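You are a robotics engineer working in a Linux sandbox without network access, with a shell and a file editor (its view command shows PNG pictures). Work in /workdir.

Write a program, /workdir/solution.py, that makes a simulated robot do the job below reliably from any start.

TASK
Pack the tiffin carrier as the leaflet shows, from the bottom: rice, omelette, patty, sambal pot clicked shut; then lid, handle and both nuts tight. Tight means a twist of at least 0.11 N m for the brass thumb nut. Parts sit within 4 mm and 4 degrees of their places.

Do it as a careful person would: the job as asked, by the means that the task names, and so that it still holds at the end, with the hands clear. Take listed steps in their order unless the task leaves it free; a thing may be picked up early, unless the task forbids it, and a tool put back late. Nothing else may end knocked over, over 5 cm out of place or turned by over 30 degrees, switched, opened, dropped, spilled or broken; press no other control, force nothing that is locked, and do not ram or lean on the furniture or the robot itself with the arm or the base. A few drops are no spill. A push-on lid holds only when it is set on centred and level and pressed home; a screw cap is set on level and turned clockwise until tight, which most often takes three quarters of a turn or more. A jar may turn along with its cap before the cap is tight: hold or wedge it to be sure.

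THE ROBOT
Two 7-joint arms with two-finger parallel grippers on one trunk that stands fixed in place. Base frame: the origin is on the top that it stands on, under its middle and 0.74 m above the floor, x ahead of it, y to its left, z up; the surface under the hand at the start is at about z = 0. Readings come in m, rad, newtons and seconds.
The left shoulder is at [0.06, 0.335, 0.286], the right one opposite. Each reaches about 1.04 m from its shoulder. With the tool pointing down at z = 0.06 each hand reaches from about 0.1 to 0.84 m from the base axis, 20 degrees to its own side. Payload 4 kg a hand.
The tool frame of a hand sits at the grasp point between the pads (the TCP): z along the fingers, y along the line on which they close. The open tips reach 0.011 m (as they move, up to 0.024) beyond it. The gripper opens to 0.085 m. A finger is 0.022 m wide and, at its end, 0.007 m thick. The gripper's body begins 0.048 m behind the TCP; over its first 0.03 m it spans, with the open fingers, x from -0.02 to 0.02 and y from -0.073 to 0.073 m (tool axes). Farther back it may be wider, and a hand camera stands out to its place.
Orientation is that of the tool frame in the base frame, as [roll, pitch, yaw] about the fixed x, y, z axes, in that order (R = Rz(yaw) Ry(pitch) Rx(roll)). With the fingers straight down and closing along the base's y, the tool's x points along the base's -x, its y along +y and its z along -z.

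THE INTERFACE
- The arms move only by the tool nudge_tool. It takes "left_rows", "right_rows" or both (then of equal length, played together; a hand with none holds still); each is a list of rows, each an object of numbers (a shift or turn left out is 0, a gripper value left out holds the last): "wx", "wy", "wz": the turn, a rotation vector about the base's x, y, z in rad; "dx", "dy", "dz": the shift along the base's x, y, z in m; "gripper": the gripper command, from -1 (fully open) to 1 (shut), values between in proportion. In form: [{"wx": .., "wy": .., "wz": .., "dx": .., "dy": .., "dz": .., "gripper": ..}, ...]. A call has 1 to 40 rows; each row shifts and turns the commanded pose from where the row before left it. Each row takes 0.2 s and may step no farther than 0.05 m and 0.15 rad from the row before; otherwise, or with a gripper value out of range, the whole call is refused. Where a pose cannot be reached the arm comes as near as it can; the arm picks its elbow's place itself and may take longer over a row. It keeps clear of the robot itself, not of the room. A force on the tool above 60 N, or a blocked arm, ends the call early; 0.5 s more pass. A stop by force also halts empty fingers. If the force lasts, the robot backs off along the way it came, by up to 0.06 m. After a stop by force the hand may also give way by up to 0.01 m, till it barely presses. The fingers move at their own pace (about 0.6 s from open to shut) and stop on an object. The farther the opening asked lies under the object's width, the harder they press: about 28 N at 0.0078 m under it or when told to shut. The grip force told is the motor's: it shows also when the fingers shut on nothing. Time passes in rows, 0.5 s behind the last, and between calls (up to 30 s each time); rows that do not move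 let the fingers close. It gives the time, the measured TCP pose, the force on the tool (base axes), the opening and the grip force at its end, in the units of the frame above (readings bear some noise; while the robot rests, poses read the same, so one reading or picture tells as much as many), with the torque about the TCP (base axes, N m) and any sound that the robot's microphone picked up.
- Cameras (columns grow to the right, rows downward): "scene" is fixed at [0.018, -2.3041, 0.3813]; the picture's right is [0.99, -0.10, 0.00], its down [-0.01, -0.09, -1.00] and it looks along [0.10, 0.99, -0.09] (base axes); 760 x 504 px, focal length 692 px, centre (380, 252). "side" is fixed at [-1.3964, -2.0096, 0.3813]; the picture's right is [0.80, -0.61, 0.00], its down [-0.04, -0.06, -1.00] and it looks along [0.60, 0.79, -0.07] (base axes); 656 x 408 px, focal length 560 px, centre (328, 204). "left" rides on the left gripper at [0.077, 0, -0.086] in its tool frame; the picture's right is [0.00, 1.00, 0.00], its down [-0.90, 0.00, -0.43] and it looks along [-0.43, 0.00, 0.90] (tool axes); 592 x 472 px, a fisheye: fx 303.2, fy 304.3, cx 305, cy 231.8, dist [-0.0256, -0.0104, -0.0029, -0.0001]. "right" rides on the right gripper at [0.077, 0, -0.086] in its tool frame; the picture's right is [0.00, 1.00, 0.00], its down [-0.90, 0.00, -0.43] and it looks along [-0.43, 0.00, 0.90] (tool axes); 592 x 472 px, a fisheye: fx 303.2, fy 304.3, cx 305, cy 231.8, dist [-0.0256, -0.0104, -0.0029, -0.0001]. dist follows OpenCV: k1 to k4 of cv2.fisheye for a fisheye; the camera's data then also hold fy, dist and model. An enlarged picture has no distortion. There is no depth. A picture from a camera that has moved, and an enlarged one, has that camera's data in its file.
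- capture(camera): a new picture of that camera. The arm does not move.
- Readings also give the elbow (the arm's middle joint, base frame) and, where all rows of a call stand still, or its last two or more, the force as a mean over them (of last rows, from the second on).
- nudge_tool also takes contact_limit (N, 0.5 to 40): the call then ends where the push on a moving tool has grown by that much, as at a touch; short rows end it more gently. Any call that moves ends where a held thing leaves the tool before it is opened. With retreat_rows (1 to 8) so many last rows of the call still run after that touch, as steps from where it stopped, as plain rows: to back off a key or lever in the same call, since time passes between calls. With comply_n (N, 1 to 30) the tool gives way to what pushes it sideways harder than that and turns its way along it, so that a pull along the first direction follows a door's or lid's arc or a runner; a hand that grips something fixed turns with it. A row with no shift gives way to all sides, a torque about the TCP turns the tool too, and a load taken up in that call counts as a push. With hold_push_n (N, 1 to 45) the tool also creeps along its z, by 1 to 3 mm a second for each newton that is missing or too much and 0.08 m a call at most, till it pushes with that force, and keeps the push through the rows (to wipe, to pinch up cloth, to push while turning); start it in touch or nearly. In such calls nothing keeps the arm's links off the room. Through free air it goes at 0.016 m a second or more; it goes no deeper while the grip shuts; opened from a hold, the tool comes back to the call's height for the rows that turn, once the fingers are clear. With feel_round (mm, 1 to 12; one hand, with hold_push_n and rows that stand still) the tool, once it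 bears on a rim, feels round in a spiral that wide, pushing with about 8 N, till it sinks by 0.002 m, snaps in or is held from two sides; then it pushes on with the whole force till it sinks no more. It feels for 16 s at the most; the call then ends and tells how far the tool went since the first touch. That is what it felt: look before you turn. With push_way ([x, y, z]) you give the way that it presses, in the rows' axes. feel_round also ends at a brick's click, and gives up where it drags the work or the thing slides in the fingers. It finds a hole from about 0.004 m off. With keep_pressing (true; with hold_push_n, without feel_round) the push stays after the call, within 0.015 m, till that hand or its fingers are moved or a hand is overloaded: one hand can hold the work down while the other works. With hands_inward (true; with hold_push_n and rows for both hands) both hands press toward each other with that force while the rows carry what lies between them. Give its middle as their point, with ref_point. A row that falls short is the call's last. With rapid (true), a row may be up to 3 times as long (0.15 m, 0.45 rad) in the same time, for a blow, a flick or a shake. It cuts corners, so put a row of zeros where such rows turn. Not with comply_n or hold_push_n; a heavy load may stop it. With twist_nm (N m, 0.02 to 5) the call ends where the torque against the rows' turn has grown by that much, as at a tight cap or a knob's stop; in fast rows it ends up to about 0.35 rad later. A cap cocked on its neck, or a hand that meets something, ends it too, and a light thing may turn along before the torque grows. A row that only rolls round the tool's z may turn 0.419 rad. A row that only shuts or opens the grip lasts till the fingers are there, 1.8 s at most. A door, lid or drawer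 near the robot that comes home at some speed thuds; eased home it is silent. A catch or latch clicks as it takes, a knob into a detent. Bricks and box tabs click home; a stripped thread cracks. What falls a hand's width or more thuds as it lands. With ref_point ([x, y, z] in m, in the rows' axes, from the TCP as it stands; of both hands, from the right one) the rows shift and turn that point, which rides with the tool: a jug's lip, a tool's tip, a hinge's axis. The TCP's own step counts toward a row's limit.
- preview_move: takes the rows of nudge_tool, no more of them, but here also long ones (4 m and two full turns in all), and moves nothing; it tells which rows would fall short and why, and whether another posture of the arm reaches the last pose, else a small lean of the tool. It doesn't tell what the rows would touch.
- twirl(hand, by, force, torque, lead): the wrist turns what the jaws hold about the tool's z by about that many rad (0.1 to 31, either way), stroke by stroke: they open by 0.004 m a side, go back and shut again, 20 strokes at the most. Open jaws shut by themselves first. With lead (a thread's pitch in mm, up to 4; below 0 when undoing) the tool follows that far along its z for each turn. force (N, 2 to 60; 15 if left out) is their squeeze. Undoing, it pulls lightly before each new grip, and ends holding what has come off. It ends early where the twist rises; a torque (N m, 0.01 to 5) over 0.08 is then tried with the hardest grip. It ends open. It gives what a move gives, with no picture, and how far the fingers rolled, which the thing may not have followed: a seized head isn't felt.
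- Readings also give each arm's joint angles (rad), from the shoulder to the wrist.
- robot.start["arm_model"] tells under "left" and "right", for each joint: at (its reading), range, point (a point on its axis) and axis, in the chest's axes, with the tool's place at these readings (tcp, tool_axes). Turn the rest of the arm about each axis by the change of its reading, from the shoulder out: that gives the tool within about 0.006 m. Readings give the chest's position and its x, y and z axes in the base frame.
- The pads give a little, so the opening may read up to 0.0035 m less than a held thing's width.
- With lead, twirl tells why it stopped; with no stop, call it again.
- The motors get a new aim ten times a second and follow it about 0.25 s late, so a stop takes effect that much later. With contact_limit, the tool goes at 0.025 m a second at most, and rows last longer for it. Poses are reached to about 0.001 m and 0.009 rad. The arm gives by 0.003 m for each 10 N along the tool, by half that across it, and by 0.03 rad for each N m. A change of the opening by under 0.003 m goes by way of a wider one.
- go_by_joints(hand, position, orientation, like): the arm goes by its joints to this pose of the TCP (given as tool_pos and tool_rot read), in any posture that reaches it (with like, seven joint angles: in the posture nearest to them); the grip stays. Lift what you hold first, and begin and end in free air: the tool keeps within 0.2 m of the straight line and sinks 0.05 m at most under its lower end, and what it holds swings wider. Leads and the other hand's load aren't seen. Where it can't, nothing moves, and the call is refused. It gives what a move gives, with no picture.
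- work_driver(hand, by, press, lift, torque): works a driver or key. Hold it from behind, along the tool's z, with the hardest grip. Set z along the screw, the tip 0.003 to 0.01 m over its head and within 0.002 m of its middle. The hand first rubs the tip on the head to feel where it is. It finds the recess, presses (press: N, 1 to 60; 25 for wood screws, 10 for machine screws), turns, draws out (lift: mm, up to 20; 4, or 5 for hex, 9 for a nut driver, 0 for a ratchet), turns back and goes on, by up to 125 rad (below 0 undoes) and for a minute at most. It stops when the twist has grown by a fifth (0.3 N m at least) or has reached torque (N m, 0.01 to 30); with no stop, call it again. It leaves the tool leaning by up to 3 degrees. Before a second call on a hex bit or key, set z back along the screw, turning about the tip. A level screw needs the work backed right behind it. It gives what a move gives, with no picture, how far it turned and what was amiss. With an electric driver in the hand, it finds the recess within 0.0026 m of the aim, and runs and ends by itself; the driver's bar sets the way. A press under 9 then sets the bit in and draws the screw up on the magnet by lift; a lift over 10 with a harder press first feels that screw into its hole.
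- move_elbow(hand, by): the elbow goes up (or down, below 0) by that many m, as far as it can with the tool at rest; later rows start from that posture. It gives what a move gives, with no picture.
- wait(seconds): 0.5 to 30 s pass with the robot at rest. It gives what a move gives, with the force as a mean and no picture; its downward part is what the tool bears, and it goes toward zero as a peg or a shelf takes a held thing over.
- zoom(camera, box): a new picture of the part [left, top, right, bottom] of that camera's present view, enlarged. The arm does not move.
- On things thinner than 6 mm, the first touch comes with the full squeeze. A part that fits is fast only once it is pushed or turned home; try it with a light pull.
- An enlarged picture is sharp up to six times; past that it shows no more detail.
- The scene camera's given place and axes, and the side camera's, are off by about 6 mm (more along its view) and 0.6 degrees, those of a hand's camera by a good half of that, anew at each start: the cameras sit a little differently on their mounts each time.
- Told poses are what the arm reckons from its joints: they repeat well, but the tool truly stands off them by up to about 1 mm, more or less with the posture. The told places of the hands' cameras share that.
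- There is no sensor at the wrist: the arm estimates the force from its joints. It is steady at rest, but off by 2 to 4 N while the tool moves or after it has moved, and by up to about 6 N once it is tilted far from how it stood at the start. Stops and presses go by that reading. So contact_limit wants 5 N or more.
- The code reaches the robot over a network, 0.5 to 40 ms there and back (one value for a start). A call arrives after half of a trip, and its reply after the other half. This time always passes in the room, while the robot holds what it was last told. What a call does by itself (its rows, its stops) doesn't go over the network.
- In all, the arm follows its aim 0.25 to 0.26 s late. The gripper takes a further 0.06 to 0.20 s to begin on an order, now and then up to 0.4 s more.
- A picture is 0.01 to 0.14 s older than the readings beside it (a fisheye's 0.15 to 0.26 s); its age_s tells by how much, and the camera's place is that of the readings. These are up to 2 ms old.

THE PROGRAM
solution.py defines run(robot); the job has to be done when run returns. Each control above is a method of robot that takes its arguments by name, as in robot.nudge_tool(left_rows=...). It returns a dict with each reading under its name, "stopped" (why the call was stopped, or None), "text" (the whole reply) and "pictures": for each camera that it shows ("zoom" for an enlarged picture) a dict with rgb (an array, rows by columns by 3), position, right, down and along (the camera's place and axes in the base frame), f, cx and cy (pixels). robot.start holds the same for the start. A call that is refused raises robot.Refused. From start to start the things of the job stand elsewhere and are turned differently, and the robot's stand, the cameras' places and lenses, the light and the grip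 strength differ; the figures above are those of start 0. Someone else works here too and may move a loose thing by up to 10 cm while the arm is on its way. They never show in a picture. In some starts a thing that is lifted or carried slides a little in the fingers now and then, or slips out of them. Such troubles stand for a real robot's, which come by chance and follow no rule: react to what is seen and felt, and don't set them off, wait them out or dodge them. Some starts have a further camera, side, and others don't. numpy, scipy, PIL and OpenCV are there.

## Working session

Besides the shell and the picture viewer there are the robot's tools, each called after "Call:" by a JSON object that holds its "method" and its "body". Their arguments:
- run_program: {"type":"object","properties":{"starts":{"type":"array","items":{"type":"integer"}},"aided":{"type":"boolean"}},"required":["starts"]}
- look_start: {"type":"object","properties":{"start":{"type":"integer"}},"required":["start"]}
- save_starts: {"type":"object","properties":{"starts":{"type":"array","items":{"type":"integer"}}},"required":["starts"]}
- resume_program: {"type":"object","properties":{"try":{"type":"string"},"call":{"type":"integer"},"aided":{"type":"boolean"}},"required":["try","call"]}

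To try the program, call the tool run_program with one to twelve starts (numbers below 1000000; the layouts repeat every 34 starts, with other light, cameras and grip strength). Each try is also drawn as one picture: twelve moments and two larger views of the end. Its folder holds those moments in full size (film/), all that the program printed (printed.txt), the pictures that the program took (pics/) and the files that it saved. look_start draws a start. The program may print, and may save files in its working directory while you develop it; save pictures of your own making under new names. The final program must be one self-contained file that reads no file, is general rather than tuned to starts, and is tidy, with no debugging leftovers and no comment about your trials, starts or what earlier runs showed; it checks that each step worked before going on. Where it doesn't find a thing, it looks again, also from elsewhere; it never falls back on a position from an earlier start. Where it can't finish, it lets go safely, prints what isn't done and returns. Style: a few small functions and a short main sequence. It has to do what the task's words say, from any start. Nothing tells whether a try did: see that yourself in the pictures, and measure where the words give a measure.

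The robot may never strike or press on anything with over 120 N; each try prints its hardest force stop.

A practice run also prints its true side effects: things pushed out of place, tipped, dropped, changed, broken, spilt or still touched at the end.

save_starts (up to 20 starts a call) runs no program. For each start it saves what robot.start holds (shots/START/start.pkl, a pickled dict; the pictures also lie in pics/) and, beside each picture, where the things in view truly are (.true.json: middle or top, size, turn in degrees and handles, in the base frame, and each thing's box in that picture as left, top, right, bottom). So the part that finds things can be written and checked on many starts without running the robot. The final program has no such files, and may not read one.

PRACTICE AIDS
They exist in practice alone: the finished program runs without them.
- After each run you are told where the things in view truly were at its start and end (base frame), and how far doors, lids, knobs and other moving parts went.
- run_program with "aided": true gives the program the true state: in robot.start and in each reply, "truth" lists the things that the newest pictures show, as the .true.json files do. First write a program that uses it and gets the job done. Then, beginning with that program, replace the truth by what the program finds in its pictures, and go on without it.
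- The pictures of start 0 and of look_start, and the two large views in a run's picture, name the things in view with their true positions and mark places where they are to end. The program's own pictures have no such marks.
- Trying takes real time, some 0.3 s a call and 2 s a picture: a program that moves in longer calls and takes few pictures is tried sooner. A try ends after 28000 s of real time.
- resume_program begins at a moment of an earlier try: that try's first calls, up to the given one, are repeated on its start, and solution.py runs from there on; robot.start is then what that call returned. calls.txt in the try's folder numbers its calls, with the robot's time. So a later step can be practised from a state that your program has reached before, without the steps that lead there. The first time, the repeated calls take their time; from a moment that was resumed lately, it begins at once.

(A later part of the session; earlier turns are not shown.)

```bash
cd /workdir; cat src/60_scene.py src/70_plan.py
```

```text
# ---------------------------------------------------------------- the worktop seen from above

CELL, CHART_LEVEL = 0.0025, 0.02
GRID = np.stack(np.meshgrid(np.arange(-0.1, 0.8, CELL), np.arange(-1.0, 1.0, CELL), 0.0, indexing="ij"), -1)[:, :, 0]
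BOARD_TOP, BOARD_HALF, WORKTOP_HALF = 0.008, np.array([0.16, 0.45]), np.array([0.385, 0.635])
POSTS = [rings(*[(52, z) for z in range(0, 361, 30)]) + (x, y, 0) for x, y in ((0.06, 0.335), (0.06, -0.335), (0, 0))]
LEAFLET = np.linspace((-0.0965, 0, 0), (0.056, 0, 0.265), 25)[:, None] + lattice((0, 210, 0), 15)


def from_above(view, height):
    """The view redrawn on a level plane: log colours, and where they are seen."""
    points = GRID + UP * height
    return view.colours(points), view.shows(points)


def board_outline(eye):
    x, y = BOARD_HALF / MM
    return np.vstack([edge for side in (1, -1) for edge in (
        line((side * x, -y, 8), (side * x, y, 8), 60), line((-x, side * y, 8), (x, side * y, 8), 30))])


def leaflet_outline(eye):
    sides = [line((-96.5, y, 2), (55, y, 264), 20) for y in (-210, 210)]
    return np.vstack([line((-96.5, -210, 2), (-96.5, 210, 2), 40), *sides])


def find_board(views):
    """The beige board is warmer in colour than the worktop round it."""
    def band(margin):
        offsets = np.abs(np.mgrid[-70:71, -186:187].transpose(1, 2, 0)) * CELL
        return np.all(offsets < BOARD_HALF + margin, axis=-1).astype(np.float32)

    response = 0
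    for view in views:
        colours, seen = from_above(view, BOARD_TOP)
        warmth = colours[..., 0] - colours[..., 2]
        warmth = np.clip(warmth, *np.percentile(warmth[seen], (20, 70)))
        warmth = np.where(seen, (warmth - warmth[seen].mean()) / warmth[seen].std(), 0).astype(np.float32)
        response += cv2.filter2D(warmth, -1, 2 * band(0) - band(0.014) - band(-0.014), borderType=cv2.BORDER_CONSTANT)
    middle = pose(GRID.reshape(-1, 3)[response.argmax()])
    return best(fit(views, board_outline, middle @ turn(z=angle), (15, 15, 0, 0, 0, 3), (12, 8, 5, 4, 3))
                for angle in (-0.04, 0, 0.04))[0]


def find_leaflet(views, board):
    guesses = [board @ shift(0.29) @ turn(z=angle) for angle in (-0.04, 0, 0.04)]
    return search(views, leaflet_outline, guesses, lattice((20, 120, 0), 5), (10, 10, 0, 0, 0, 3), (6, 5, 4, 3))[0]


def chart(views, board, screens):
    """The views joined into one map of lightness and two tints, scaled by the worktop's and the board's colours."""
    local = np.abs(apply(inverse(board), GRID)[..., :2])
    on_board, on_worktop = np.all(local < BOARD_HALF, axis=-1), np.all(local < WORKTOP_HALF - 0.01, axis=-1)
    total = weights = 0
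    for view in views:
        colours, seen = from_above(view, CHART_LEVEL)
        seen = (seen & on_worktop).astype(np.uint8)
        for points in screens:
            stretch = (view.eye[2] - CHART_LEVEL) / np.maximum(view.eye[2] - points[:, 2:], 0.03)
            cells = (view.eye + (points - view.eye) * stretch - GRID[0, 0])[:, 1::-1] / CELL
            cv2.fillConvexPoly(seen, cv2.convexHull(cells.astype(np.int32)), 0)
        if min(seen[on_board].sum(), seen[~on_board].sum()) < 300:
            continue
        colours -= np.median(colours[(seen > 0) & ~on_board], axis=0)
        beige = np.median(colours[(seen > 0) & on_board], axis=0)
        steepness = view.eye[2] / np.linalg.norm(GRID - view.eye, axis=-1)
        weight = np.minimum(cv2.distanceTransform(seen, cv2.DIST_L2, 3) / 10, 1) ** 2 * steepness ** 20
        total += weight[..., None] * (colours - beige[1]) / max(beige[0] - beige[2], 0.1)
        weights += weight
    if np.isscalar(weights):
        return np.full(GRID.shape, np.nan)
    return total / np.where(weights > 0, weights, np.nan)[..., None] @ np.array([[0, 1, 0], [1, -1, 1], [0, 0, -1]])


def blobs(colours, kind):
    """For each cell of a chart, how much it is like the middle of such a part, and the part's heading."""
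    likeness = np.nan_to_num(kind.likeness(colours)).astype(np.float32)
    x, y = np.mgrid[-40:41, -40:41] * CELL / MM
    headings, sectors = (np.arange(12) * np.pi / 12, 2) if kind.length else ([0.0], 6)
    responses = []
    for angle in headings:
        along, across = x * np.cos(angle) + y * np.sin(angle), y * np.cos(angle) - x * np.sin(angle)
        outside = np.hypot(along - np.clip(along, -kind.length, kind.length), across) - kind.radius
        sector = np.arctan2(across, along) % (2 * np.pi) // (2 * np.pi / sectors)
        steps = []
        for index in range(sectors):
            inner, outer = ((sector == index) & (abs(outside - middle) < 5) for middle in (-7, 8))
            steps.append(cv2.filter2D(likeness, -1, inner / inner.sum() - outer / outer.sum()))
        responses.append(np.mean(steps, axis=0) / 2 + np.min(steps, axis=0) / 2)
    return np.max(responses, axis=0), np.take(headings, np.argmax(responses, axis=0))


class Scene:
    """What is known of the worktop and of the things on it."""

    def __init__(self, board):
        self.board, self.leaflet = board, None
        self.frame, self.loose, self.stack = None, [], []

    def ground(self, points, margin=0.0):
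        local = np.abs(apply(inverse(self.board), points)[..., :2])
        return BOARD_TOP * np.all(local < BOARD_HALF + margin, axis=-1)

    def berth(self, side):
        """Where the hand of this side waits while the other one works."""
        spot = apply(self.board, (0, side * 0.485, 0.38))
        return spot if side > 0 else np.minimum(spot, (1, -0.62, 1))

    def fixtures(self):
        return [apply(self.leaflet, LEAFLET.reshape(-1, 3)), *POSTS]

    def carrier(self):
        return np.vstack([self.frame.cloud] + [apply(self.frame.place, part.cloud) for part in self.stack])

    def lying(self, kind, middle, yaw, tilt=0.0, toward=UP):
        """The pose of a part that rests on the ground, tilted toward a level direction."""
        axis = tilt * np.cross(UP, toward)
        place = pose(middle) @ turn(*axis) @ turn(z=yaw) @ shift(z=-kind.height * MM / 2)
        points = apply(place, kind.cloud)
        return shift(z=np.max(self.ground(points, -MM) - points[:, 2])) @ place

    def resting(self, kind, middle, yaw, doubt=0.0):
        """The ways in which a part may rest here: flat, or tipped over the board's edge."""
        local = apply(inverse(self.board), middle)[:2]
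        beyond = np.abs(local) - BOARD_HALF
        outward = np.sign(local) * (np.maximum(beyond, 0) if beyond.max() > 0 else beyond == beyond.max())
        outward = self.board[:3, :2] @ unit(outward)
        overhang = np.linalg.norm(np.maximum(beyond, 0)) + min(beyond.max(), 0)
        foot = kind.cloud[kind.cloud[:, 2] == 0]
        extent = np.max(foot @ turn(z=yaw)[:3, :3].T @ outward)
        places = []
        for over in sorted({overhang - doubt, overhang, overhang + doubt}, key=lambda value: abs(value - overhang)):
            tilt = np.arctan2(BOARD_TOP, over + extent) if 0 < over < extent else 0.0
            places.append(self.lying(kind, middle + (over - overhang) * outward, yaw, tilt, outward))
        return places

    def postures(self, part):
        """The ways in which a part may lie near the place where it was seen."""
        kind, places = part.kind, [part.place]
        if gap(part.place, self.frame.place) > 0.07:
            places += self.resting(kind, part.middle, heading(part.place), 0.003)
        if kind is NUT and len(places) > 1:
            places += [self.lying(kind, part.middle, 0, tilt, turn(z=angle)[:3, 0])
                       for tilt in (0.4, 0.85, np.pi / 2) for angle in np.arange(18) * np.pi / 9]
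        return [place @ turn(z=angle) for place in places for angle in np.arange(-2, 3) * 0.035
                if angle == 0 or not kind.is_round]

    def rod_tips(self, seat):
        """The rod that a seat lies on, or else both."""
        rods = [seat[0, 3]] if abs(seat[0, 3]) > 0.05 else [ROD_X * MM, -ROD_X * MM]
        return apply(self.frame.place, [(x, 0, ROD_TOP * MM) for x in rods])

    def follow(self, expected, seen):
        """Moves the frame so that its rod tips come to where they were seen."""
        before, after = ((tips[-1] - tips[0])[:2] @ (1, 1j) for tips in (expected, seen))
        angle = np.angle(after / before) if len(seen) > 1 else 0.0
        self.frame.place = (shift(*np.mean(seen, axis=0)[:2]) @ turn(z=angle)
                            @ shift(*-np.mean(expected, axis=0)[:2]) @ self.frame.place)

    def recognise(self, kind, views, middle, yaw):
        """Fits a part's outline to wide views near a spot."""
        yaws = [yaw] if kind.is_round else yaw + (np.arange(-2, 3) if kind.length else np.arange(36)) * np.pi / 36
        guesses = [self.resting(kind, middle, angle)[0] for angle in yaws]
        views = sorted(views, key=lambda view: np.linalg.norm(view.eye - middle))[:2]
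        span = 8 + kind.radius / 5
        return search(views, kind.outline, guesses, lattice((span, span, 0), 2.5),
                      (6, 6, 1, 1, 1, 0 if kind.is_round else 4), (3, 2.5, 2.5), tries=3)

    def find_carrier(self, views):
        """Finds the packed frame again, by its rods and the uppermost wide part."""
        top = [part for part in self.stack if part.kind in (TIN, LID, HANDLE)][-1]
        level = top.place[2, 3] / MM

        def outline(eye):
            rods = [flanks(eye, 2.7, min(level + top.kind.height, ROD_TOP - 20), ROD_TOP, 16, x) for x in (ROD_X, -ROD_X)]
            return np.vstack([top.kind.outline(eye - UP * level) + (0, 0, level, 0, 0, 0, 0), *rods])

        views = sorted(views, key=lambda view: gap(view.camera, self.frame.place))[:2]
        if fit(views, outline, self.frame.place, (2, 2, 0, 0, 0, 1), (3, 2.5, 2))[1] > 0.4:
            return self.frame.place
        place, score = search(views, outline, [self.frame.place @ turn(z=0.07 * step) for step in range(-8, 9)],
                              lattice((110, 110, 0), 3), (6, 6, 0, 0, 0, 4), (3, 2.5, 2), tries=10)
        return place if score > 0.4 else self.frame.place

    def find(self, kinds, views):
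        """The parts of these kinds (the bigger ones first) that the views show."""
        screens = self.fixtures() + ([self.carrier()] if self.stack else [])
        colours = chart(views, self.board, screens)
        responses = {kind: blobs(colours, kind) for kind in set(kinds)}
        free, spots = np.ones(GRID.shape[:2], bool), []
        for kind in kinds + [kind for kind in kinds if kind.likeness is white]:
            response, headings = responses[kind]
            cell = np.unravel_index((response * free).argmax(), free.shape)
            if response[cell] > 0.2:
                spots.append(cell)
                local = apply(inverse(pose(GRID[cell]) @ turn(z=headings[cell])), GRID)
                along = np.maximum(abs(local[..., 0]) - kind.length * MM, 0)
                free &= np.hypot(along, local[..., 1]) > (kind.radius + 11) * MM
        fits = {(kind, cell): self.recognise(kind, views, GRID[cell], headings[cell])
                for kind, (response, headings) in responses.items() for cell in spots if response[cell] > 0.2}
        merits = np.array([[min(responses[kind][0][cell], 0.6) + fits[kind, cell][1] if (kind, cell) in fits else 0
                            for cell in spots] for kind in kinds])
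        return [Part(kinds[row], fits[kinds[row], spots[column]][0])
                for row, column in zip(*linear_sum_assignment(merits, maximize=True)) if merits[row, column] > 0.5]


# ---------------------------------------------------------------- choosing grips and ways

TRAVEL_HEIGHT, SIGHT_GAP, APPROACH = 0.33, 0.025, 0.05
PICK_GAP, RELEASE_GAP = 0.016, 0.009
CORNERS = np.indices((2, 2, 2)).reshape(3, -1).T


def hold_on(kind, pitch=0.0, along=0.0, side=0, angle=0.0):
    """A tool pose in a part's frame, leaning about the line on which the fingers close."""
    tips = shift(along, side * 0.053, kind.tips * MM + 0.011 * abs(np.sin(pitch)))
    return turn(z=angle) @ tips @ turn(y=pitch) @ shift(z=tip_reach(kind.span * MM)) @ FINGERS_DOWN


def plain_holds(kind):
    """Holds that suit the carrier. A tin is pinched by its wall, a little away from the ear on the camera's side."""
    return [hold_on(kind, side=side, angle=-0.21 * side) for side in ((1, -1) if kind is TIN else (0,))]


def odd_holds(kind, place):
    """Holds for a part in an awkward place, each with the hold that stands in for it when setting the part down."""
    if kind is NUT and lean(place) > 1.0:
        deep = shift(z=tip_reach(kind.span * MM) - 0.004) @ FINGERS_DOWN
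        return [(shift(z=0.01) @ turn(y=sign * pitch) @ deep, hold_on(kind, sign * np.pi / 4))
                for pitch in (0.8, 1.0, 1.2) for sign in (1, -1)]
    pitches = (0, 0.2, -0.2, 0.4, -0.4, 0.6, -0.6, 0.78, -0.78)
    if kind is TIN:
        holds = [hold_on(kind, pitch, 0, side, angle)
                 for pitch in pitches[:5] for side in (1, -1) for angle in (0.7, 0, -0.7)]
    else:
        alongs = (0, 0.045, -0.045) if kind is HANDLE else (0,)
        holds = [hold_on(kind, pitch, along) for pitch in pitches for along in alongs]
    return list(zip(holds, holds))


def spins(kind):
    return [turn(z=angle) for angle in np.arange(0, 360, 10 if kind.is_round else 180) * np.pi / 180]


def aligned(kind, place, hold, tool):
    """The grip on a part that is turned most nearly as this tool pose."""
    angle = heading(inverse(place) @ tool @ inverse(hold))
    return place @ turn(z=angle if kind.is_round else np.pi * np.round(angle / np.pi)) @ hold


def load_box(kind, hold):
    points = apply(inverse(hold), kind.cloud)
    return np.array([[points.min(axis=0), points.max(axis=0)]])


def at_height(tool, height):
    return shift(z=height - tool[2, 3]) @ tool


class Planner:
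    """Judges tool poses for one part among the things that stand round it."""

    def __init__(self, scene, part=None):
        self.scene, self.part = scene, part

    @cached_property
    def points(self):
        others = [other.cloud for other in self.scene.loose if other is not self.part]
        return np.vstack([*self.scene.fixtures(), self.scene.carrier(), *others])

    def room(self, tool, boxes):
        """The free space round boxes that ride with the tool."""
        points = apply(inverse(tool), self.points)
        points = points[np.all(np.abs(points[:, :2]) < 0.15, axis=1)][:, None]
        gaps = np.linalg.norm(np.maximum(np.maximum(boxes[:, 0] - points, points - boxes[:, 1]), 0), axis=2)
        corners = apply(tool, boxes[:, CORNERS, np.arange(3)].reshape(-1, 3))
        to_walls = WORKTOP_HALF - apply(inverse(self.scene.board), corners)[:, :2]
        to_ground = corners[:, 2] - self.scene.ground(corners, 2 * MM)
        return min(gaps.min(initial=1), to_walls.min() - 0.005, 6 * to_ground.min())

    def aloft(self, arm, tool):
        """A pose over this one from which the arm can swing: within reach and away from the walls."""
        lifted = at_height(tool, max(TRAVEL_HEIGHT, tool[2, 3]))
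        for spot in (lifted, upright(lifted @ FINGERS_DOWN) @ FINGERS_DOWN):
            wrist = arm.wrist(spot)
            spare = np.sqrt((LONGEST - 0.015) ** 2 - wrist[2] ** 2) / np.linalg.norm(wrist[:2]) - 1
            spot = shift(*wrist[:2] * min(spare, 0)) @ spot
            excess = np.maximum(apply(inverse(self.scene.board), spot[:3, 3])[:2] + 0.15 - WORKTOP_HALF, 0)
            spot = pose(-self.scene.board[:3, :2] @ excess) @ spot
            if arm.posture(spot) is not None:
                break
        return spot

    def way_up(self, arm, tool):
        """From a working pose straight up as far as the arm goes, then to where it can swing."""
        steps = (at_height(tool, height) for height in np.arange(TRAVEL_HEIGHT, tool[2, 3], -0.015))
        return next((step for step in steps if arm.posture(step) is not None), tool), self.aloft(arm, tool)

    def merit(self, arm, tool, hold, opening, lowest):
        """Free space on the way to a pose, less a little for a twisted wrist; minus infinity if it won't do."""
        joints = arm.posture(tool)
        crowded = gap(tool, pose(self.scene.berth(-arm.side))) < 0.24
        if joints is None or crowded or lean(tool) > 0.95 or tool[2, 2] > 0:
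            return -np.inf
        kind, hand = self.part.kind, hand_boxes(self.part.kind.span * MM + opening)
        room = self.room(tool, hand)
        raised, aloft = self.way_up(arm, tool @ shift(z=-APPROACH))
        if room < 0.002 or raised[2, 3] < lowest or arm.posture(aloft) is None:
            return -np.inf
        loaded = np.vstack([hand, load_box(kind, hold)])
        room = min(room, self.room(tool @ shift(z=-APPROACH), hand),
                   *(self.room(raised + share * (aloft - raised), loaded) for share in (0, 0.5)))
        return min(room, 0.015) - 0.002 * abs(joints[6]) - 0.01 * lean(tool) if room > 0.002 else -np.inf

    def options(self, arm, place, hold, opening, lowest=0.15):
        """The usable tool poses for a part at a place, the best first."""
        tools = [place @ spin @ hold for spin in spins(self.part.kind)]
        found = [(tool, self.merit(arm, tool, hold, opening, lowest)) for tool in tools]
        return sorted((option for option in found if option[1] > -np.inf), key=lambda option: -option[1])

    def seating(self, arm, seat, hold, rod_tips):
        """The best tool pose for the part's seat, the poses from which to sight the rods first, and its merit."""
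        height = rod_tips[0][2] + SIGHT_GAP + hold[2, 3]
        boxes = np.vstack([hand_boxes(self.part.kind.span * MM), load_box(self.part.kind, hold)])
        for tool, merit in self.options(arm, seat, hold, RELEASE_GAP, height)[:5]:
            sights = [self.vantage(arm, at_height(tool, height), boxes, tip + lattice((14, 14, 0), 14))
                      for tip in rod_tips]
            if all(sight is not None for sight in sights):
                return tool, sights, merit
        return None

    def picks(self, arm, hold):
        return [(tool, merit - 0.05 * max(np.linalg.norm(arm.wrist(tool)) - 0.5, 0))
                for tool, merit in self.options(arm, self.part.place, hold, PICK_GAP)[:1]]

    def plan(self, arms, seat, rod_tips):
        """An arm, a hold and the tool's pose at the part; and a spot to set it down, if one hold won't do it all."""
        kind = self.part.kind
        placers = [(arm, hold, found[2]) for arm in arms for hold in plain_holds(kind)
                   if (found := self.seating(arm, seat, hold, rod_tips))]
        direct = [((arm, hold, tool, None), min(merit, seating + 0.008))
                  for arm, hold, seating in placers for tool, merit in self.picks(arm, hold)]
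        if direct:
            return best(direct)[0]
        relayed = [((arm, hold, tool, stand_in), merit) for hold, stand_in in odd_holds(kind, self.part.place)
                   for arm in arms for tool, merit in self.picks(arm, hold)]
        for (arm, hold, tool, stand_in), _ in sorted(relayed, key=lambda option: -option[1]):
            for placer, _, _ in sorted(placers, key=lambda option: option[0] is not arm):
                if (spot := self.free_spot(arm, stand_in, placer)) is not None:
                    return arm, hold, tool, spot
        raise Trouble(f"there is no way to take hold of the {kind.name}")

    def free_spot(self, arm, hold, next_arm):
        """A tool pose that sets the part down on a clear flat spot, handy for the next arm."""
        kind = self.part.kind
        size = np.linalg.norm(kind.cloud[:, :2], axis=1).max()
        spots = apply(self.scene.board, lattice((260, 520, 0), 20))
        spots = spots[self.scene.ground(spots, size + 0.02) == self.scene.ground(spots, -size)]
        clear = KDTree(self.points[:, :2]).query(spots[:, :2])[0] - size
        strain = sum(np.abs(np.linalg.norm(spots[:, :2] - each.shoulder[:2], axis=1) - 0.42) for each in (arm, next_arm))
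        for index in np.argsort(0.15 * strain - np.minimum(clear, 0.07))[:12]:
            for yaw in np.arange(4) * np.pi / 4 if clear[index] > 0.02 else ():
                place = self.scene.lying(kind, spots[index], yaw)
                found = self.options(arm, place, hold, PICK_GAP)
                if found and any(self.options(next_arm, place, plain, PICK_GAP) for plain in plain_holds(kind)):
                    return found[0][0]
        return None

    def vantage(self, arm, tool, boxes, targets):
        """The tool pose shifted so that its camera sees all these points, from as nearly overhead as can be."""
        overhead = np.mean(targets, axis=0) - (tool @ arm.mount)[:3, 3]
        for offset in sorted(lattice((140, 140, 0), 10), key=np.linalg.norm):
            spot = shift(*(overhead + offset)[:2]) @ tool
            sight = View(arm.lens, spot @ arm.mount, spot, np.delete(boxes, (10, 11), axis=0))
            if sight.shows(targets).all() and arm.posture(spot) is not None and self.room(spot, boxes) > 0.012:
                return spot
        return None
```

```bash
cd /workdir; cat src/75_handle.py src/80_job.py
```

```text
# ---------------------------------------------------------------- looking closely, gripping, letting go

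def close_view(arm, part, margin):
    view = arm.look(part.middle, part.size + margin)
    return view.smoothed(part.middle, 0.0025) if part.kind.is_soft else view


def reaches(kind):
    return (2, 1.5, 1, 1) if kind.is_soft else (2, 1.5, 1, 0.7, 0.5)


def locate(arm, kind, guesses, span=9):
    """The pose of a resting part within so many mm of the guesses, seen from close by."""
    view = close_view(arm, Part(kind, guesses[0]), span * MM)
    slack = (3, 3, 2, 8, 8, 0) if kind is NUT else (3, 3, 0.7, 1.5, 1.5, 0 if kind.is_round else 4)
    place, score = search([view], kind.outline, guesses, lattice((span, span, 0), 1), slack, reaches(kind), tries=8)
    if score < 0.4:
        raise Trouble(f"the {kind.name} is not where it was")
    return place


def locate_rod(arm, sight, tip):
    arm.move(sight)
    for span in (8, 20):
        place, score = search([arm.look(tip, (span + 12) * MM)], tip_outline, [pose(tip)],
                              lattice((span, span, 0), 0.3), (2, 2, 0.5, 0, 0, 0), (0.5, 0.4, 0.3, 0.2))
        if score > 0.4:
            return place[:3, 3]
    raise Trouble("the carrier is not where it was")


def hold_seen(arm, kind, hold):
    """How the part really sits between the fingers."""
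    place = arm.tool @ inverse(hold)
    view = close_view(arm, Part(kind, place), 0.008)
    guesses = [arm.tool @ turn(y=angle) @ inverse(hold) for angle in ((0,) if kind.is_soft else (0, 0.1, -0.1))]
    slack = (2, 0.5, 2, 0, 0, 0) if kind.is_soft else (2, 0.5, 2, 1, 2, 0 if kind.is_round else 2)
    results = [fit([view], kind.outline, place, slack, (3, *reaches(kind))),
               search([view], kind.outline, guesses, lattice((6, 0, 8), 1) @ arm.tool[:3, :3].T, slack, reaches(kind))]
    place, score = results[int(results[1][1] > results[0][1] + 0.05)]
    if score < 0.3:
        raise Trouble(f"the {kind.name} does not show between the fingers")
    return inverse(place) @ arm.tool


def squeeze(arm, kind):
    """Grips a hard part fully, and food just firmly enough to carry it."""
    for width in kind.span * MM - np.arange(0.0018, 0.008, 0.0005) if kind.is_soft else ():
        arm.set_grip(width + 0.0052)
        arm.set_grip(width)
        if arm.reading("grip_force") > 2.4:
            break
    if not kind.is_soft:
        arm.set_grip(0.0)
    if abs(arm.width - kind.span * MM) > (0.006 if kind.is_soft else 0.0025):
        raise Trouble(f"the fingers did not close on the {kind.name}")


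def lower(arm, kind, goal):
    """Brings the held part down to its rest, food without pressing it; returns how far too high it stays."""
    if kind.is_soft:
        arm.move(shift(z=0.0015) @ goal, 0.005)
    else:
        arm.feel(shift(z=-OVERSHOOT) @ goal)
    return arm.tool[2, 3] - goal[2, 3]


def line_up(arm, kind, hold, tool, place, height):
    """Brings the held part exactly over a place, its foot at this height; returns the hold and the goal."""
    arm.move(at_height(tool, height + hold[2, 3]), 0.008, contact_limit=9)
    hold = hold_seen(arm, kind, hold)
    tool = aligned(kind, place, hold, tool)
    if lean(tool) > 0.3:
        raise Trouble(f"the {kind.name} has turned in the fingers")
    arm.settle(at_height(tool, height + hold[2, 3]))
    return hold, tool


def thread(arm, kind, hold):
    """Lets the rods into the holes, and sees that they have not pushed the part askew."""
    arm.feel(shift(z=-0.011) @ arm.tool)
    change = difference(inverse(hold_seen(arm, kind, hold)), inverse(hold))
    if np.linalg.norm(change[:3]) > 0.003 or np.linalg.norm(change[3:5]) > 0.05:
        raise Trouble(f"the {kind.name} has caught on a rod")


def click_shut(arm):
    arm.nudge(np.zeros(6), 6, hold_push_n=20)
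    if "snap" not in arm.sounds:
        arm.nudge(np.zeros(6), 6, hold_push_n=25, feel_round=3, may_stop=True)
    if "snap" not in arm.sounds:
        raise Trouble("the pot lid did not click")


OVERSHOOT, SEAT_TOLERANCE = 0.003, 0.003


# ---------------------------------------------------------------- the job

# The parts from the bottom up, each with its seat: mm along the line of the rods, and over the frame's foot.
ORDER = [(TIN, 0, 4.5), (RICE, 0, 9), (TIN, 0, 46.5), (OMELETTE, 0, 51), (TIN, 0, 88.5), (PATTY, 0, 93), (TIN, 0, 130.5),
         (POT, 0, 135), (POT_LID, 0, 152), (LID, 0, 173), (HANDLE, 0, 196), (NUT, ROD_X, 215), (NUT, -ROD_X, 215)]
PLAINEST_FIRST = [TIN, LID, HANDLE, OMELETTE, PATTY, POT, NUT, FRAME, RICE, POT_LID]
ATTEMPTS, TIGHT = 5, 0.16


class Job:
    def __init__(self, robot):
        self.arms = [Arm(robot, hand) for hand in HANDS]
        self.scene, self.load = None, None

    # ---- moving about

    def station(self, arm, point):
        """A pose high over the worktop, with the camera on the inner side."""
        return Planner(self.scene).aloft(arm, pose(point) @ turn(z=arm.side * np.pi / 2) @ FINGERS_DOWN)

    def rise(self, arm):
        for tool in Planner(self.scene).way_up(arm, arm.tool):
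            arm.move(tool, 0.04)

    def park(self, arm):
        spot = self.station(arm, self.scene.berth(arm.side))
        if gap(arm.tool, spot) > 0.02:
            self.rise(arm)
            arm.swing(spot)

    def go_to(self, arm, tool, width=None):
        """Clears the other arm away, swings over a pose and comes down to it."""
        self.park(next(other for other in self.arms if other is not arm))
        if np.any(abs(difference(tool, arm.tool)) > 20 * GRAIN):
            raised, aloft = Planner(self.scene).way_up(arm, tool)
            self.rise(arm)
            arm.swing(aloft)
            arm.move(raised)
        arm.move(tool, width=width)
        if width is not None and abs(arm.width - width) > 0.002:
            arm.set_grip(width)

    # ---- finding the things

    def prepare(self):
        for arm in self.arms:
            arm.calibrate()
        self.scene = Scene(find_board([arm.view(arm.lens) for arm in self.arms]))

    def overview(self, x, y):
        views, (left, right) = [], self.arms
        for arm, reach in ((right, 0.44), (left, 0.14), (left, 0.36), (right, 0.16)):
            self.rise(arm)
            arm.swing(self.station(arm, apply(self.scene.board, (x, arm.side * (reach + y), 0.41))))
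            views.append(arm.look())
        return views

    def survey(self):
        """Looks over the whole worktop, and again from elsewhere while anything is missing."""
        scene, views = self.scene, []
        kinds = [kind for kind, _, _ in ORDER[len(scene.stack):]] + [FRAME] * (not scene.stack)
        for x, y in ((0.02, 0), (-0.06, 0.06)):
            views += self.overview(x, y)
            scene.board = fit(views, board_outline, scene.board, (10, 10, 0, 0, 0, 2), (6, 4, 3, 2))[0]
            scene.leaflet = find_leaflet(views, scene.board)
            if scene.stack:
                scene.frame.place = scene.find_carrier(views)
            parts = scene.find(sorted(kinds, key=PLAINEST_FIRST.index), views)
            if len(parts) == len(kinds):
                break
        scene.loose = [part for part in parts if part.kind is not FRAME]
        if not scene.stack:
            scene.frame = next((part for part in parts if part.kind is FRAME), None)
        if scene.frame is None:
            raise Trouble("the frame is not to be seen")

    def next_part(self, kind):
        parts = [part for part in self.scene.loose if part.kind is kind]
        if not parts:
            raise Trouble(f"the {kind.name} is not to be seen")
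        to_board = inverse(self.scene.board)
        return min(parts, key=lambda part: (apply(to_board, part.middle)[1] < 0, part.middle[0]))

    # ---- carrying the things

    def reach(self, arm, part, hold, tool):
        """Finds a part again from close by and puts the open fingers round it; False if it takes a new plan."""
        kind, back = part.kind, shift(z=-APPROACH)
        self.go_to(arm, tool @ back, kind.span * MM + PICK_GAP)
        part.place = locate(arm, kind, self.scene.postures(part))
        grip = aligned(kind, part.place, hold, tool)
        if (np.any(abs(difference(grip, tool)) > 25 * GRAIN)
                or Planner(self.scene, part).merit(arm, grip, hold, PICK_GAP, 0.15) == -np.inf):
            return False
        arm.settle(grip @ back)
        arm.move(grip, 0.005, contact_limit=9)
        arm.settle(grip)
        return True

    def lift(self, arm, part, hold):
        squeeze(arm, part.kind)
        self.load = arm, part, hold
        arm.move(arm.tool @ shift(z=-APPROACH), 0.01)

    def release(self):
        arm, part, hold = self.load
        part.place, self.load = arm.tool @ inverse(hold), None
        arm.set_grip(part.kind.span * MM + RELEASE_GAP)
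        arm.move(arm.tool @ shift(z=-APPROACH), 0.015)

    def set_down(self, spot):
        arm, part, hold = self.load
        self.go_to(arm, spot @ shift(z=-APPROACH))
        arm.move(shift(z=0.012) @ spot, 0.008, contact_limit=9)
        lower(arm, part.kind, spot)
        self.release()
        part.place = self.scene.resting(part.kind, part.middle, heading(part.place))[0]

    def fetch(self, part, seat):
        """Takes a part in a hold that suits its seat, by way of a free spot if need be."""
        for _ in range(ATTEMPTS):
            arm, hold, tool, spot = Planner(self.scene, part).plan(
                self.arms, self.scene.frame.place @ seat, self.scene.rod_tips(seat))
            if self.reach(arm, part, hold, tool):
                self.lift(arm, part, hold)
                if spot is None:
                    return
                self.set_down(spot)
        raise Trouble(f"the {part.kind.name} could not be taken up")

    def mount(self, seat):
        """Sights the rods and lowers the held part onto its seat."""
        (arm, part, hold), scene = self.load, self.scene
        kind, tips = part.kind, scene.rod_tips(seat)
        seating = Planner(scene, part).seating(arm, scene.frame.place @ seat, hold, tips)
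        if seating is None:
            raise Trouble(f"the {arm.hand} arm has no way to the carrier")
        tool, sights, _ = seating
        self.go_to(arm, sights[0])
        scene.follow(tips, np.array([locate_rod(arm, sight, tip) for sight, tip in zip(sights, tips)]))
        place, arm.sounds = scene.frame.place @ seat, ""
        first_touch = place[2, 3] + 0.008 if kind.holes is None else tips[0][2] - kind.holes * MM
        for height in (tips[0][2] + SIGHT_GAP, first_touch + 0.004):
            hold, tool = line_up(arm, kind, hold, tool, place, height)
            self.load = arm, part, hold
        if kind.holes is not None and kind is not NUT:
            thread(arm, kind, hold)
        lower(arm, kind, tool)
        if kind is POT_LID:
            click_shut(arm)
        elif abs(arm.tool[2, 3] - tool[2, 3]) > SEAT_TOLERANCE:
            raise Trouble(f"the {kind.name} does not come to its seat")
        self.release()
        part.place = locate(arm, kind, [part.place])

    # ---- the steps

    def pack(self, kind, seat):
        """Brings a part to its seat and sees that it sits there."""
        scene, part = self.scene, self.next_part(kind)
        if kind is POT_LID:
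            seat = at_height(pose(scene.stack[-1].place[:3, 3]), seat[2, 3])
        for _ in range(ATTEMPTS):
            self.fetch(part, seat)
            self.mount(seat)
            if gap(part.place, scene.frame.place @ seat) < 0.003:
                scene.loose.remove(part)
                scene.stack.append(Part(kind, inverse(scene.frame.place) @ part.place))
                return
        raise Trouble(f"the {kind.name} does not stay on its seat")

    def reach_top(self):
        """Puts the fingers of the nearer arm round the part that was put on last."""
        top = self.scene.stack[-1]
        part, hold = Part(top.kind, upright(self.scene.frame.place @ top.place)), hold_on(top.kind)
        arm = min(self.arms, key=lambda arm: gap(arm.tool, part.place))
        tool = aligned(part.kind, part.place, hold, arm.tool)
        self.go_to(arm, tool @ shift(z=-APPROACH), part.kind.span * MM + RELEASE_GAP)
        tool = aligned(part.kind, upright(locate(arm, part.kind, [part.place])), hold, tool)
        arm.settle(tool @ shift(z=-APPROACH))
        arm.move(tool, 0.005, contact_limit=9)
        arm.settle(tool)
        return arm

    def tighten(self):
        arm = self.reach_top()
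        tool = arm.tool
        for _ in range(12):
            if arm.act("twirl", may_stop=True, hand=arm.hand, by=2 * np.pi, force=20, torque=TIGHT, lead=1.0):
                break
            arm.settle(at_height(tool, arm.tool[2, 3]))
        arm.move(arm.tool @ shift(z=-APPROACH), 0.015)
        locate(arm, NUT, [tool @ inverse(hold_on(NUT)) @ shift(z=arm.tool[2, 3] - APPROACH - tool[2, 3])])

    # ---- when something goes wrong

    def put_aside(self):
        """Sets down what is still in the hand, on a free spot."""
        if self.load and self.load[0].width > self.load[1].kind.span * MM - 0.003:
            arm, part, hold = self.load
            spot = Planner(self.scene, part).free_spot(arm, plain_holds(part.kind)[0], arm)
            if spot is not None:
                self.set_down(spot)
        self.load = None

    def recover(self):
        self.put_aside()
        for arm in sorted(self.arms, key=lambda arm: arm.tool[2, 3]):
            self.park(arm)
        self.survey()

    def insist(self, step, *arguments):
        """Does a step; after any trouble it looks at everything anew and tries again."""
        for attempt in range(ATTEMPTS):
            try:
                if attempt:
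                    self.recover()
                return step(*arguments)
            except Trouble as trouble:
                print(f"trouble: {trouble}")
        raise Trouble("too many attempts")


def run(robot):
    job = Job(robot)
    job.prepare()
    job.insist(job.survey)
    for kind, x, z in ORDER:
        job.insist(job.pack, kind, shift(x * MM, 0, z * MM))
        if kind is NUT:
            job.insist(job.tighten)
    for arm in job.arms:
        job.park(arm)
```

```bash
cd /workdir; cat dev/build.sh dev/harness.py dev/ex8.py; echo ------; cat dev/t_plan.py; echo ------; cat dev/fake.py; cat dev/ed.py; ls runs | tail -30
```

```text
#!/bin/bash
# build.sh experiment.py : src + harness + experiment
cd /workdir; cat src/*.py dev/harness.py "$@" > solution.py; python -m py_compile solution.py && wc -l solution.py

# ======== development harness
import pickle, sys, time, traceback
np.set_printoptions(precision=2,suppress=True,linewidth=200)
NAMES={TIN:'enamel tin',LID:'enamel lid',OMELETTE:'spring onion omelette',NUT:'brass thumb nut',PATTY:'potato patty',POT:'sambal pot',RICE:'rice mound',POT_LID:'sambal pot lid',FRAME:'tiffin frame',HANDLE:'carrying handle'}
class Spy:
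    def __init__(s,robot):
        s.r=robot; s.start=robot.start; s.Refused=robot.Refused; s.log=[]; s.last=robot.start; s.n=0; s.seen=[]
        s.keep('start',{},robot.start)
    def keep(s,name,k,r):
        e={a:b for a,b in r.items() if a!='pictures'}; e['wall']=time.time(); s.log.append((name,k,e)); s.seen=r.get('truth') or s.seen
        if 'left_tool_pos' in r: s.last=r
        if r.get('heard') or (r.get('stopped') and 'as much as was asked' not in r['stopped']): say('  !',name,r.get('heard',''),(r.get('stopped') or '')[:230])
    def __getattr__(s,name):
        f=getattr(s.r,name)
        def g(**k):
            s.n+=1
            try: r=f(**k)
            except s.Refused as e:
                s.log.append((name,k,{'refused':str(e)})); raise
            s.keep(name,k,r); return r
        return g
SPY=None; VIEWS=[]; NOTES=[]
def say(*a): print(f"[{SPY.n} {SPY.last['t']:.0f}s]" if SPY else '',*a,flush=True)
def perr(p): return np.r_[p[:3,3]*1e3,np.degrees(Rotation.from_matrix(p[:3,:3]).as_rotvec())]
def tnear(kind,p):
    c=[t for t in SPY.seen if t['name']==NAMES[kind]]
    return min(c,key=lambda t:np.linalg.norm(np.array(t['centre'])-p)) if c else None
def versus(kind,place):
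    m=Part(kind,place).middle; t=tnear(kind,m); s='at %s tilt %.1f'%(place[:3,3]*1e3,np.degrees(np.arccos(min(1,place[2,2]))))
    if t: s+=' | err %s foot %.0f tilt %s'%((m-t['centre'])[:2]*1e3,t['foot_top_z'][0]*1e3,t.get('tilt'))+('' if kind.is_round else ' dyaw %.1f'%((np.degrees(heading(place))-t['yaw']+90)%180-90))
    return s
def hook(owner,name,before=None,after=None):
    f=globals()[name] if owner is None else getattr(owner,name)
    def g(*a,**k):
        if before: before(*a,**k)
        r=f(*a,**k)
        if after: after(r,*a,**k)
        return r
    if owner is None: globals()[name]=g
    else: setattr(owner,name,g)
SC=[0,None]
def _s(r,views,outline,guesses,*a,**k): SC[:]=r[1],r[0]; NOTES.append((SPY.n,guesses[0],r[0],r[1]))
hook(None,'search',after=_s)
def _v(v,arm,*a,**k): VIEWS.append((SPY.n,SPY.seen,dict(v.picture,rgb=cv2.imencode('.png',v.picture['rgb'][...,::-1])[1]),v.camera,v.tool,v.screens,arm.hand,arm.mount))
hook(Arm,'look',after=_v)
hook(None,'locate',after=lambda r,arm,kind,g,*a,**k:say('  locate',kind.name,'%.2f'%SC[0],versus(kind,r),'moved %.1f'%(gap(r,g[0])*1e3)))
def _rod(r,arm,sight,tip):
    t=tnear(FRAME,tip); e=''
    if t:
        T=apply(pose((*t['centre'][:2],.23))@turn(z=np.radians(t['yaw'])),[(.066,0,0),(-.066,0,0)]); e=min(r-T,key=np.linalg.norm)*1e3
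    say('  rod %.2f'%SC[0],(r-tip)*1e3,'err',e)
hook(None,'locate_rod',after=_rod)
hook(None,'hold_seen',after=lambda r,arm,kind,hold:say('  hold %.2f'%SC[0],perr(hold@inverse(r)),versus(kind,arm.tool@inverse(r)),'g %.1f'%arm.reading('grip_force')))
hook(None,'squeeze',after=lambda r,arm,kind:say('  squeeze w %.1f g %.1f'%(arm.width*1e3,arm.reading('grip_force'))))
hook(None,'lower',after=lambda r,arm,kind,goal:say('  lower %.1f'%(r*1e3),'F',arm.reading('wrist_force'),'off',difference(arm.tool,goal)[:2]*1e3,'stop' if arm.readings['stopped'] else ''))
hook(Planner,'plan',after=lambda r,s,*a:say(' plan',s.part.kind.name,r[0].hand,'lean %.0f'%np.degrees(lean(r[2])),'relay' if r[3] is not None else ''))
hook(Job,'pack',before=lambda s,kind,seat:say('PACK',kind.name),after=lambda r,s,kind,seat:say(' seated',perr(s.scene.stack[-1].place)))
def _sv(r,s):
    say('survey',len(s.scene.loose),'board',perr(s.scene.board)[[0,1,5]],'frame',perr(s.scene.frame.place)[[0,1,5]])
hook(Job,'survey',after=_sv)
def _act(r,arm,control,*a,**k):
    if control=='twirl': say('  twirl z %.1f'%(arm.tool[2,3]*1e3),'lean %.1f'%np.degrees(lean(arm.tool)),'T',arm.reading('torque'),[l for l in arm.readings['text'].split('\n') if not l.startswith(('left_','right_','chest','t:','left joints allow','right joints allow','truth'))][:5])
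hook(Arm,'act',after=_act)
_run=run
def run(robot):
    global SPY
    out=open('out.txt','w'); old=sys.stdout; sys.stdout=out; t0=time.time(); SPY=Spy(robot)
    try: globals().get('main',_run)(SPY)
    except Exception: traceback.print_exc(file=out); traceback.print_exc(file=old,limit=-1)
    sys.stdout=old; out.close(); L=open('out.txt').read().split('\n')
    print('real %.0f s, robot %.0f s, calls %d, cpu %.0f, seated %d'%(time.time()-t0,SPY.last['t'],SPY.n,time.process_time(),sum(' seated ' in l for l in L)),[l[:70] for l in L if l.startswith(('trouble','not done','Not done'))][:5])
    pickle.dump(SPY.log,open('spy.pkl','wb')); pickle.dump(VIEWS,open('views.pkl','wb')); pickle.dump(NOTES,open('notes.pkl','wb'))
OVERSHOOT,SEAT_TOLERANCE=.006,.006
------
exec(open('dev/geo2.py').read())
import time,warnings; warnings.simplefilter('ignore')
NAMES={'enamel tin':TIN,'enamel lid':LID,'spring onion omelette':OMELETTE,'brass thumb nut':NUT,'potato patty':PATTY,'sambal pot':POT,'rice mound':RICE,'sambal pot lid':POT_LID,'tiffin frame':FRAME,'carrying handle':HANDLE}
SEATS=[(TIN,0,3),(RICE,0,6),(TIN,0,45),(OMELETTE,0,48),(TIN,0,87),(PATTY,0,90),(TIN,0,129),(POT,0,132),(POT_LID,0,149),(LID,0,171),(HANDLE,0,194),(NUT,66,208),(NUT,-66,208)]
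class R: pass
OFF=[]
for s in map(int,sys.argv[1:]) if sys.argv[1:] else range(34):
    T,B=truth_of(s)
    if B is None: continue
    rb=R(); rb.start=pickle.load(open(f'shots/{s}/start.pkl','rb')); arms=[Arm(rb,h) for h in HANDS]; sc=Scene(B); t0=time.time()
    for t in T:
        if 'leaflet' in t['name']: sc.leaflet=pose((*t['centre'][:2],0))@turn(z=np.radians(t['yaw']+90))
        elif t['name'] in NAMES:
            k=NAMES[t['name']]; P=sc.resting(k,np.array(t['centre']),np.radians(t['yaw']))[0]
            if abs(np.degrees(lean(P))-t['tilt'])>5:
                l=apply(inverse(B),t['centre'])[:2]; by=abs(l)-BOARD_HALF; o=B[:3,:2]@(np.sign(l)*(by==by.max())); P=sc.lying(k,np.array(t['centre']),np.radians(t['yaw']),np.radians(t['tilt']),o)
            if k is FRAME: sc.frame=Part(k,P)
            else: sc.loose.append(Part(k,P))
    out=[]
    for k,x,z in SEATS:
        c=[p for p in sc.loose if p.kind is k]; seat=sc.frame.place@shift(x*MM,0,z*MM); tips=apply(sc.frame.place,np.array([[66,0,222],[-66,0,222]] if not x else [[x,0,222]])*MM)
        if c:
          p=min(c,key=lambda p:(apply(inverse(B),p.middle)[1]<0,p.middle[0])); o=k.name[:3]+':'
          try:
            for i in range(3):
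                pl=Planner(sc,p); arm,hold,tool,spot=pl.plan(arms,seat,tips); o+=arm.hand[0].upper()+'%.0f'%(pl.room(tool,hand_boxes(k.span*MM+PICK_GAP)).clip(0,.099)*1e3)
                if spot is None: break
                o+='(%.0f)>'%np.degrees(lean(tool)); p.place=sc.resting(k,apply(spot@inverse(hold),UP*.005),heading(spot@inverse(hold)))[0]
            tl,v,m=pl.seating(arm,seat,hold,tips); OFF.extend(np.linalg.norm(((w@arm.mount)[:3,3]-tp)[:2]) for w,tp in zip(v,tips)); o+='/%.0f'%(pl.room(tl,hand_boxes(k.span*MM+RELEASE_GAP))*1e3)
          except Trouble as e: o+='FAIL'
          out.append(o); sc.loose.remove(p)
        sc.stack.append(Part(k,shift(x*MM,0,z*MM)))
    print(s,'%.0fs'%(time.time()-t0),*out,flush=True)
print(np.percentile(OFF,[50,80,90,95,99,100]))
------
"""kinematic fake robot with perfect perception: smoke test of the control flow"""
import sys,pickle; sys.path.insert(0,'dev')
exec(open('dev/geo2.py').read())
N={'enamel tin':TIN,'enamel lid':LID,'spring onion omelette':OMELETTE,'brass thumb nut':NUT,'potato patty':PATTY,'sambal pot':POT,'rice mound':RICE,'sambal pot lid':POT_LID,'tiffin frame':FRAME,'carrying handle':HANDLE}
class Fake:
    Refused=RuntimeError
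    def __init__(s,n):
        s.start=pickle.load(open(f'shots/{n}/start.pkl','rb')); s.r={k:v for k,v in s.start.items() if k!='pictures'}; s.r['stopped']=None; s.calls=0; s.span=0
    def tool(s,h): return pose(s.r[h+'_tool_pos'],Rotation.from_euler('xyz',s.r[h+'_tool_rot']).as_matrix())
    def put(s,h,T): s.r[h+'_tool_pos']=T[:3,3].tolist(); s.r[h+'_tool_rot']=Rotation.from_matrix(T[:3,:3]).as_euler('xyz').tolist()
    def out(s,**k): s.calls+=1; return dict(s.r,**k)
    def nudge_tool(s,left_rows=None,right_rows=None,**k):
        h='left' if left_rows else 'right'; T=s.tool(h); rows=left_rows or right_rows; assert len(rows)<=40
        for r in rows:
            d=np.array([r.get(a,0) for a in('dx','dy','dz','wx','wy','wz')]); assert np.linalg.norm(d[:3])<=.05 and np.linalg.norm(d[3:])<=.15,d
            T=pose(T[:3,3]+d[:3],(turn(*d[3:])@T)[:3,:3])
            if 'gripper' in r: w=(1-r['gripper'])/2*OPEN; s.r[h+'_width']=max(w,s.span); s.r[h+'_grip_force']=min(28,max(0,(s.span-w)*2000))
        s.put(h,T); return s.out(**({'heard':'snap'} if 'hold_push_n' in k else {}))
    def go_by_joints(s,hand,position,orientation,like): s.r[hand+'_tool_pos']=position; s.r[hand+'_tool_rot']=orientation; s.r[hand+'_joint angles']=like; return s.out()
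    def wait(s,seconds): return s.out()
    def twirl(s,**k): return s.out(stopped='the twist rose',text='tight')
    def capture(s,camera): return {'pictures':{camera:s.start['pictures'][camera]}}
    def zoom(s,camera,box): return {'pictures':{'zoom':s.start['pictures'][camera]}}
for n in map(int,sys.argv[1:]):
    rb=Fake(n); T,B=truth_of(n)
    Arm.calibrate=lambda s:None; find_board=lambda v:B
    def find(s,kinds,views):
        return [Part(N[t['name']],s.resting(N[t['name']],np.array(t['centre']),np.radians(t['yaw']))[0]) for t in T if t['name'] in N]
    Scene.find=find; fit=lambda v,o,g,*a:(g,1); search=lambda v,o,g,*a,**k:(g[len(g)//2 if len(g)==5 else 2 if len(g)%5==0 else 0],1)
    find_leaflet=lambda v,b:[pose((*t['centre'][:2],0))@turn(z=np.radians(t['yaw']+90)) for t in T if 'leaflet' in t['name']][0]
    _sq=globals().setdefault('_sq0',squeeze)
    def squeeze(arm,kind): rb.span=kind.span*MM; _sq(arm,kind); rb.span=0
    _lo=globals().setdefault('_lo0',lower)
    def lower(arm,kind,goal): _lo(arm,kind,goal); arm.move(goal); return 0
    Scene.find_carrier=lambda s,v:s.frame.place
    import time; t0=time.time(); run(rb); print(n,rb.calls,round(time.time()-t0))
def sub(p,a,b,n=1):
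    p='/workdir/src/'+p; s=open(p).read(); assert s.count(a)>=1,(p,a); assert n!=1 or s.count(a)==1,(p,'many',a); open(p,'w').write(s.replace(a,b))
008_start15
008_start17
008_start18
008_start2
008_start21
008_start26
008_start30
008_start33
008_start7
008_start9
009_start0
009_start13
009_start17
009_start2
009_start8
009_start9
010_start1
010_start10
010_start21
010_start3
010_start30
010_start31
010_start33
010_start4
010_start5
010_start6
010_start7
010_start9
011_start3
011_start33
```

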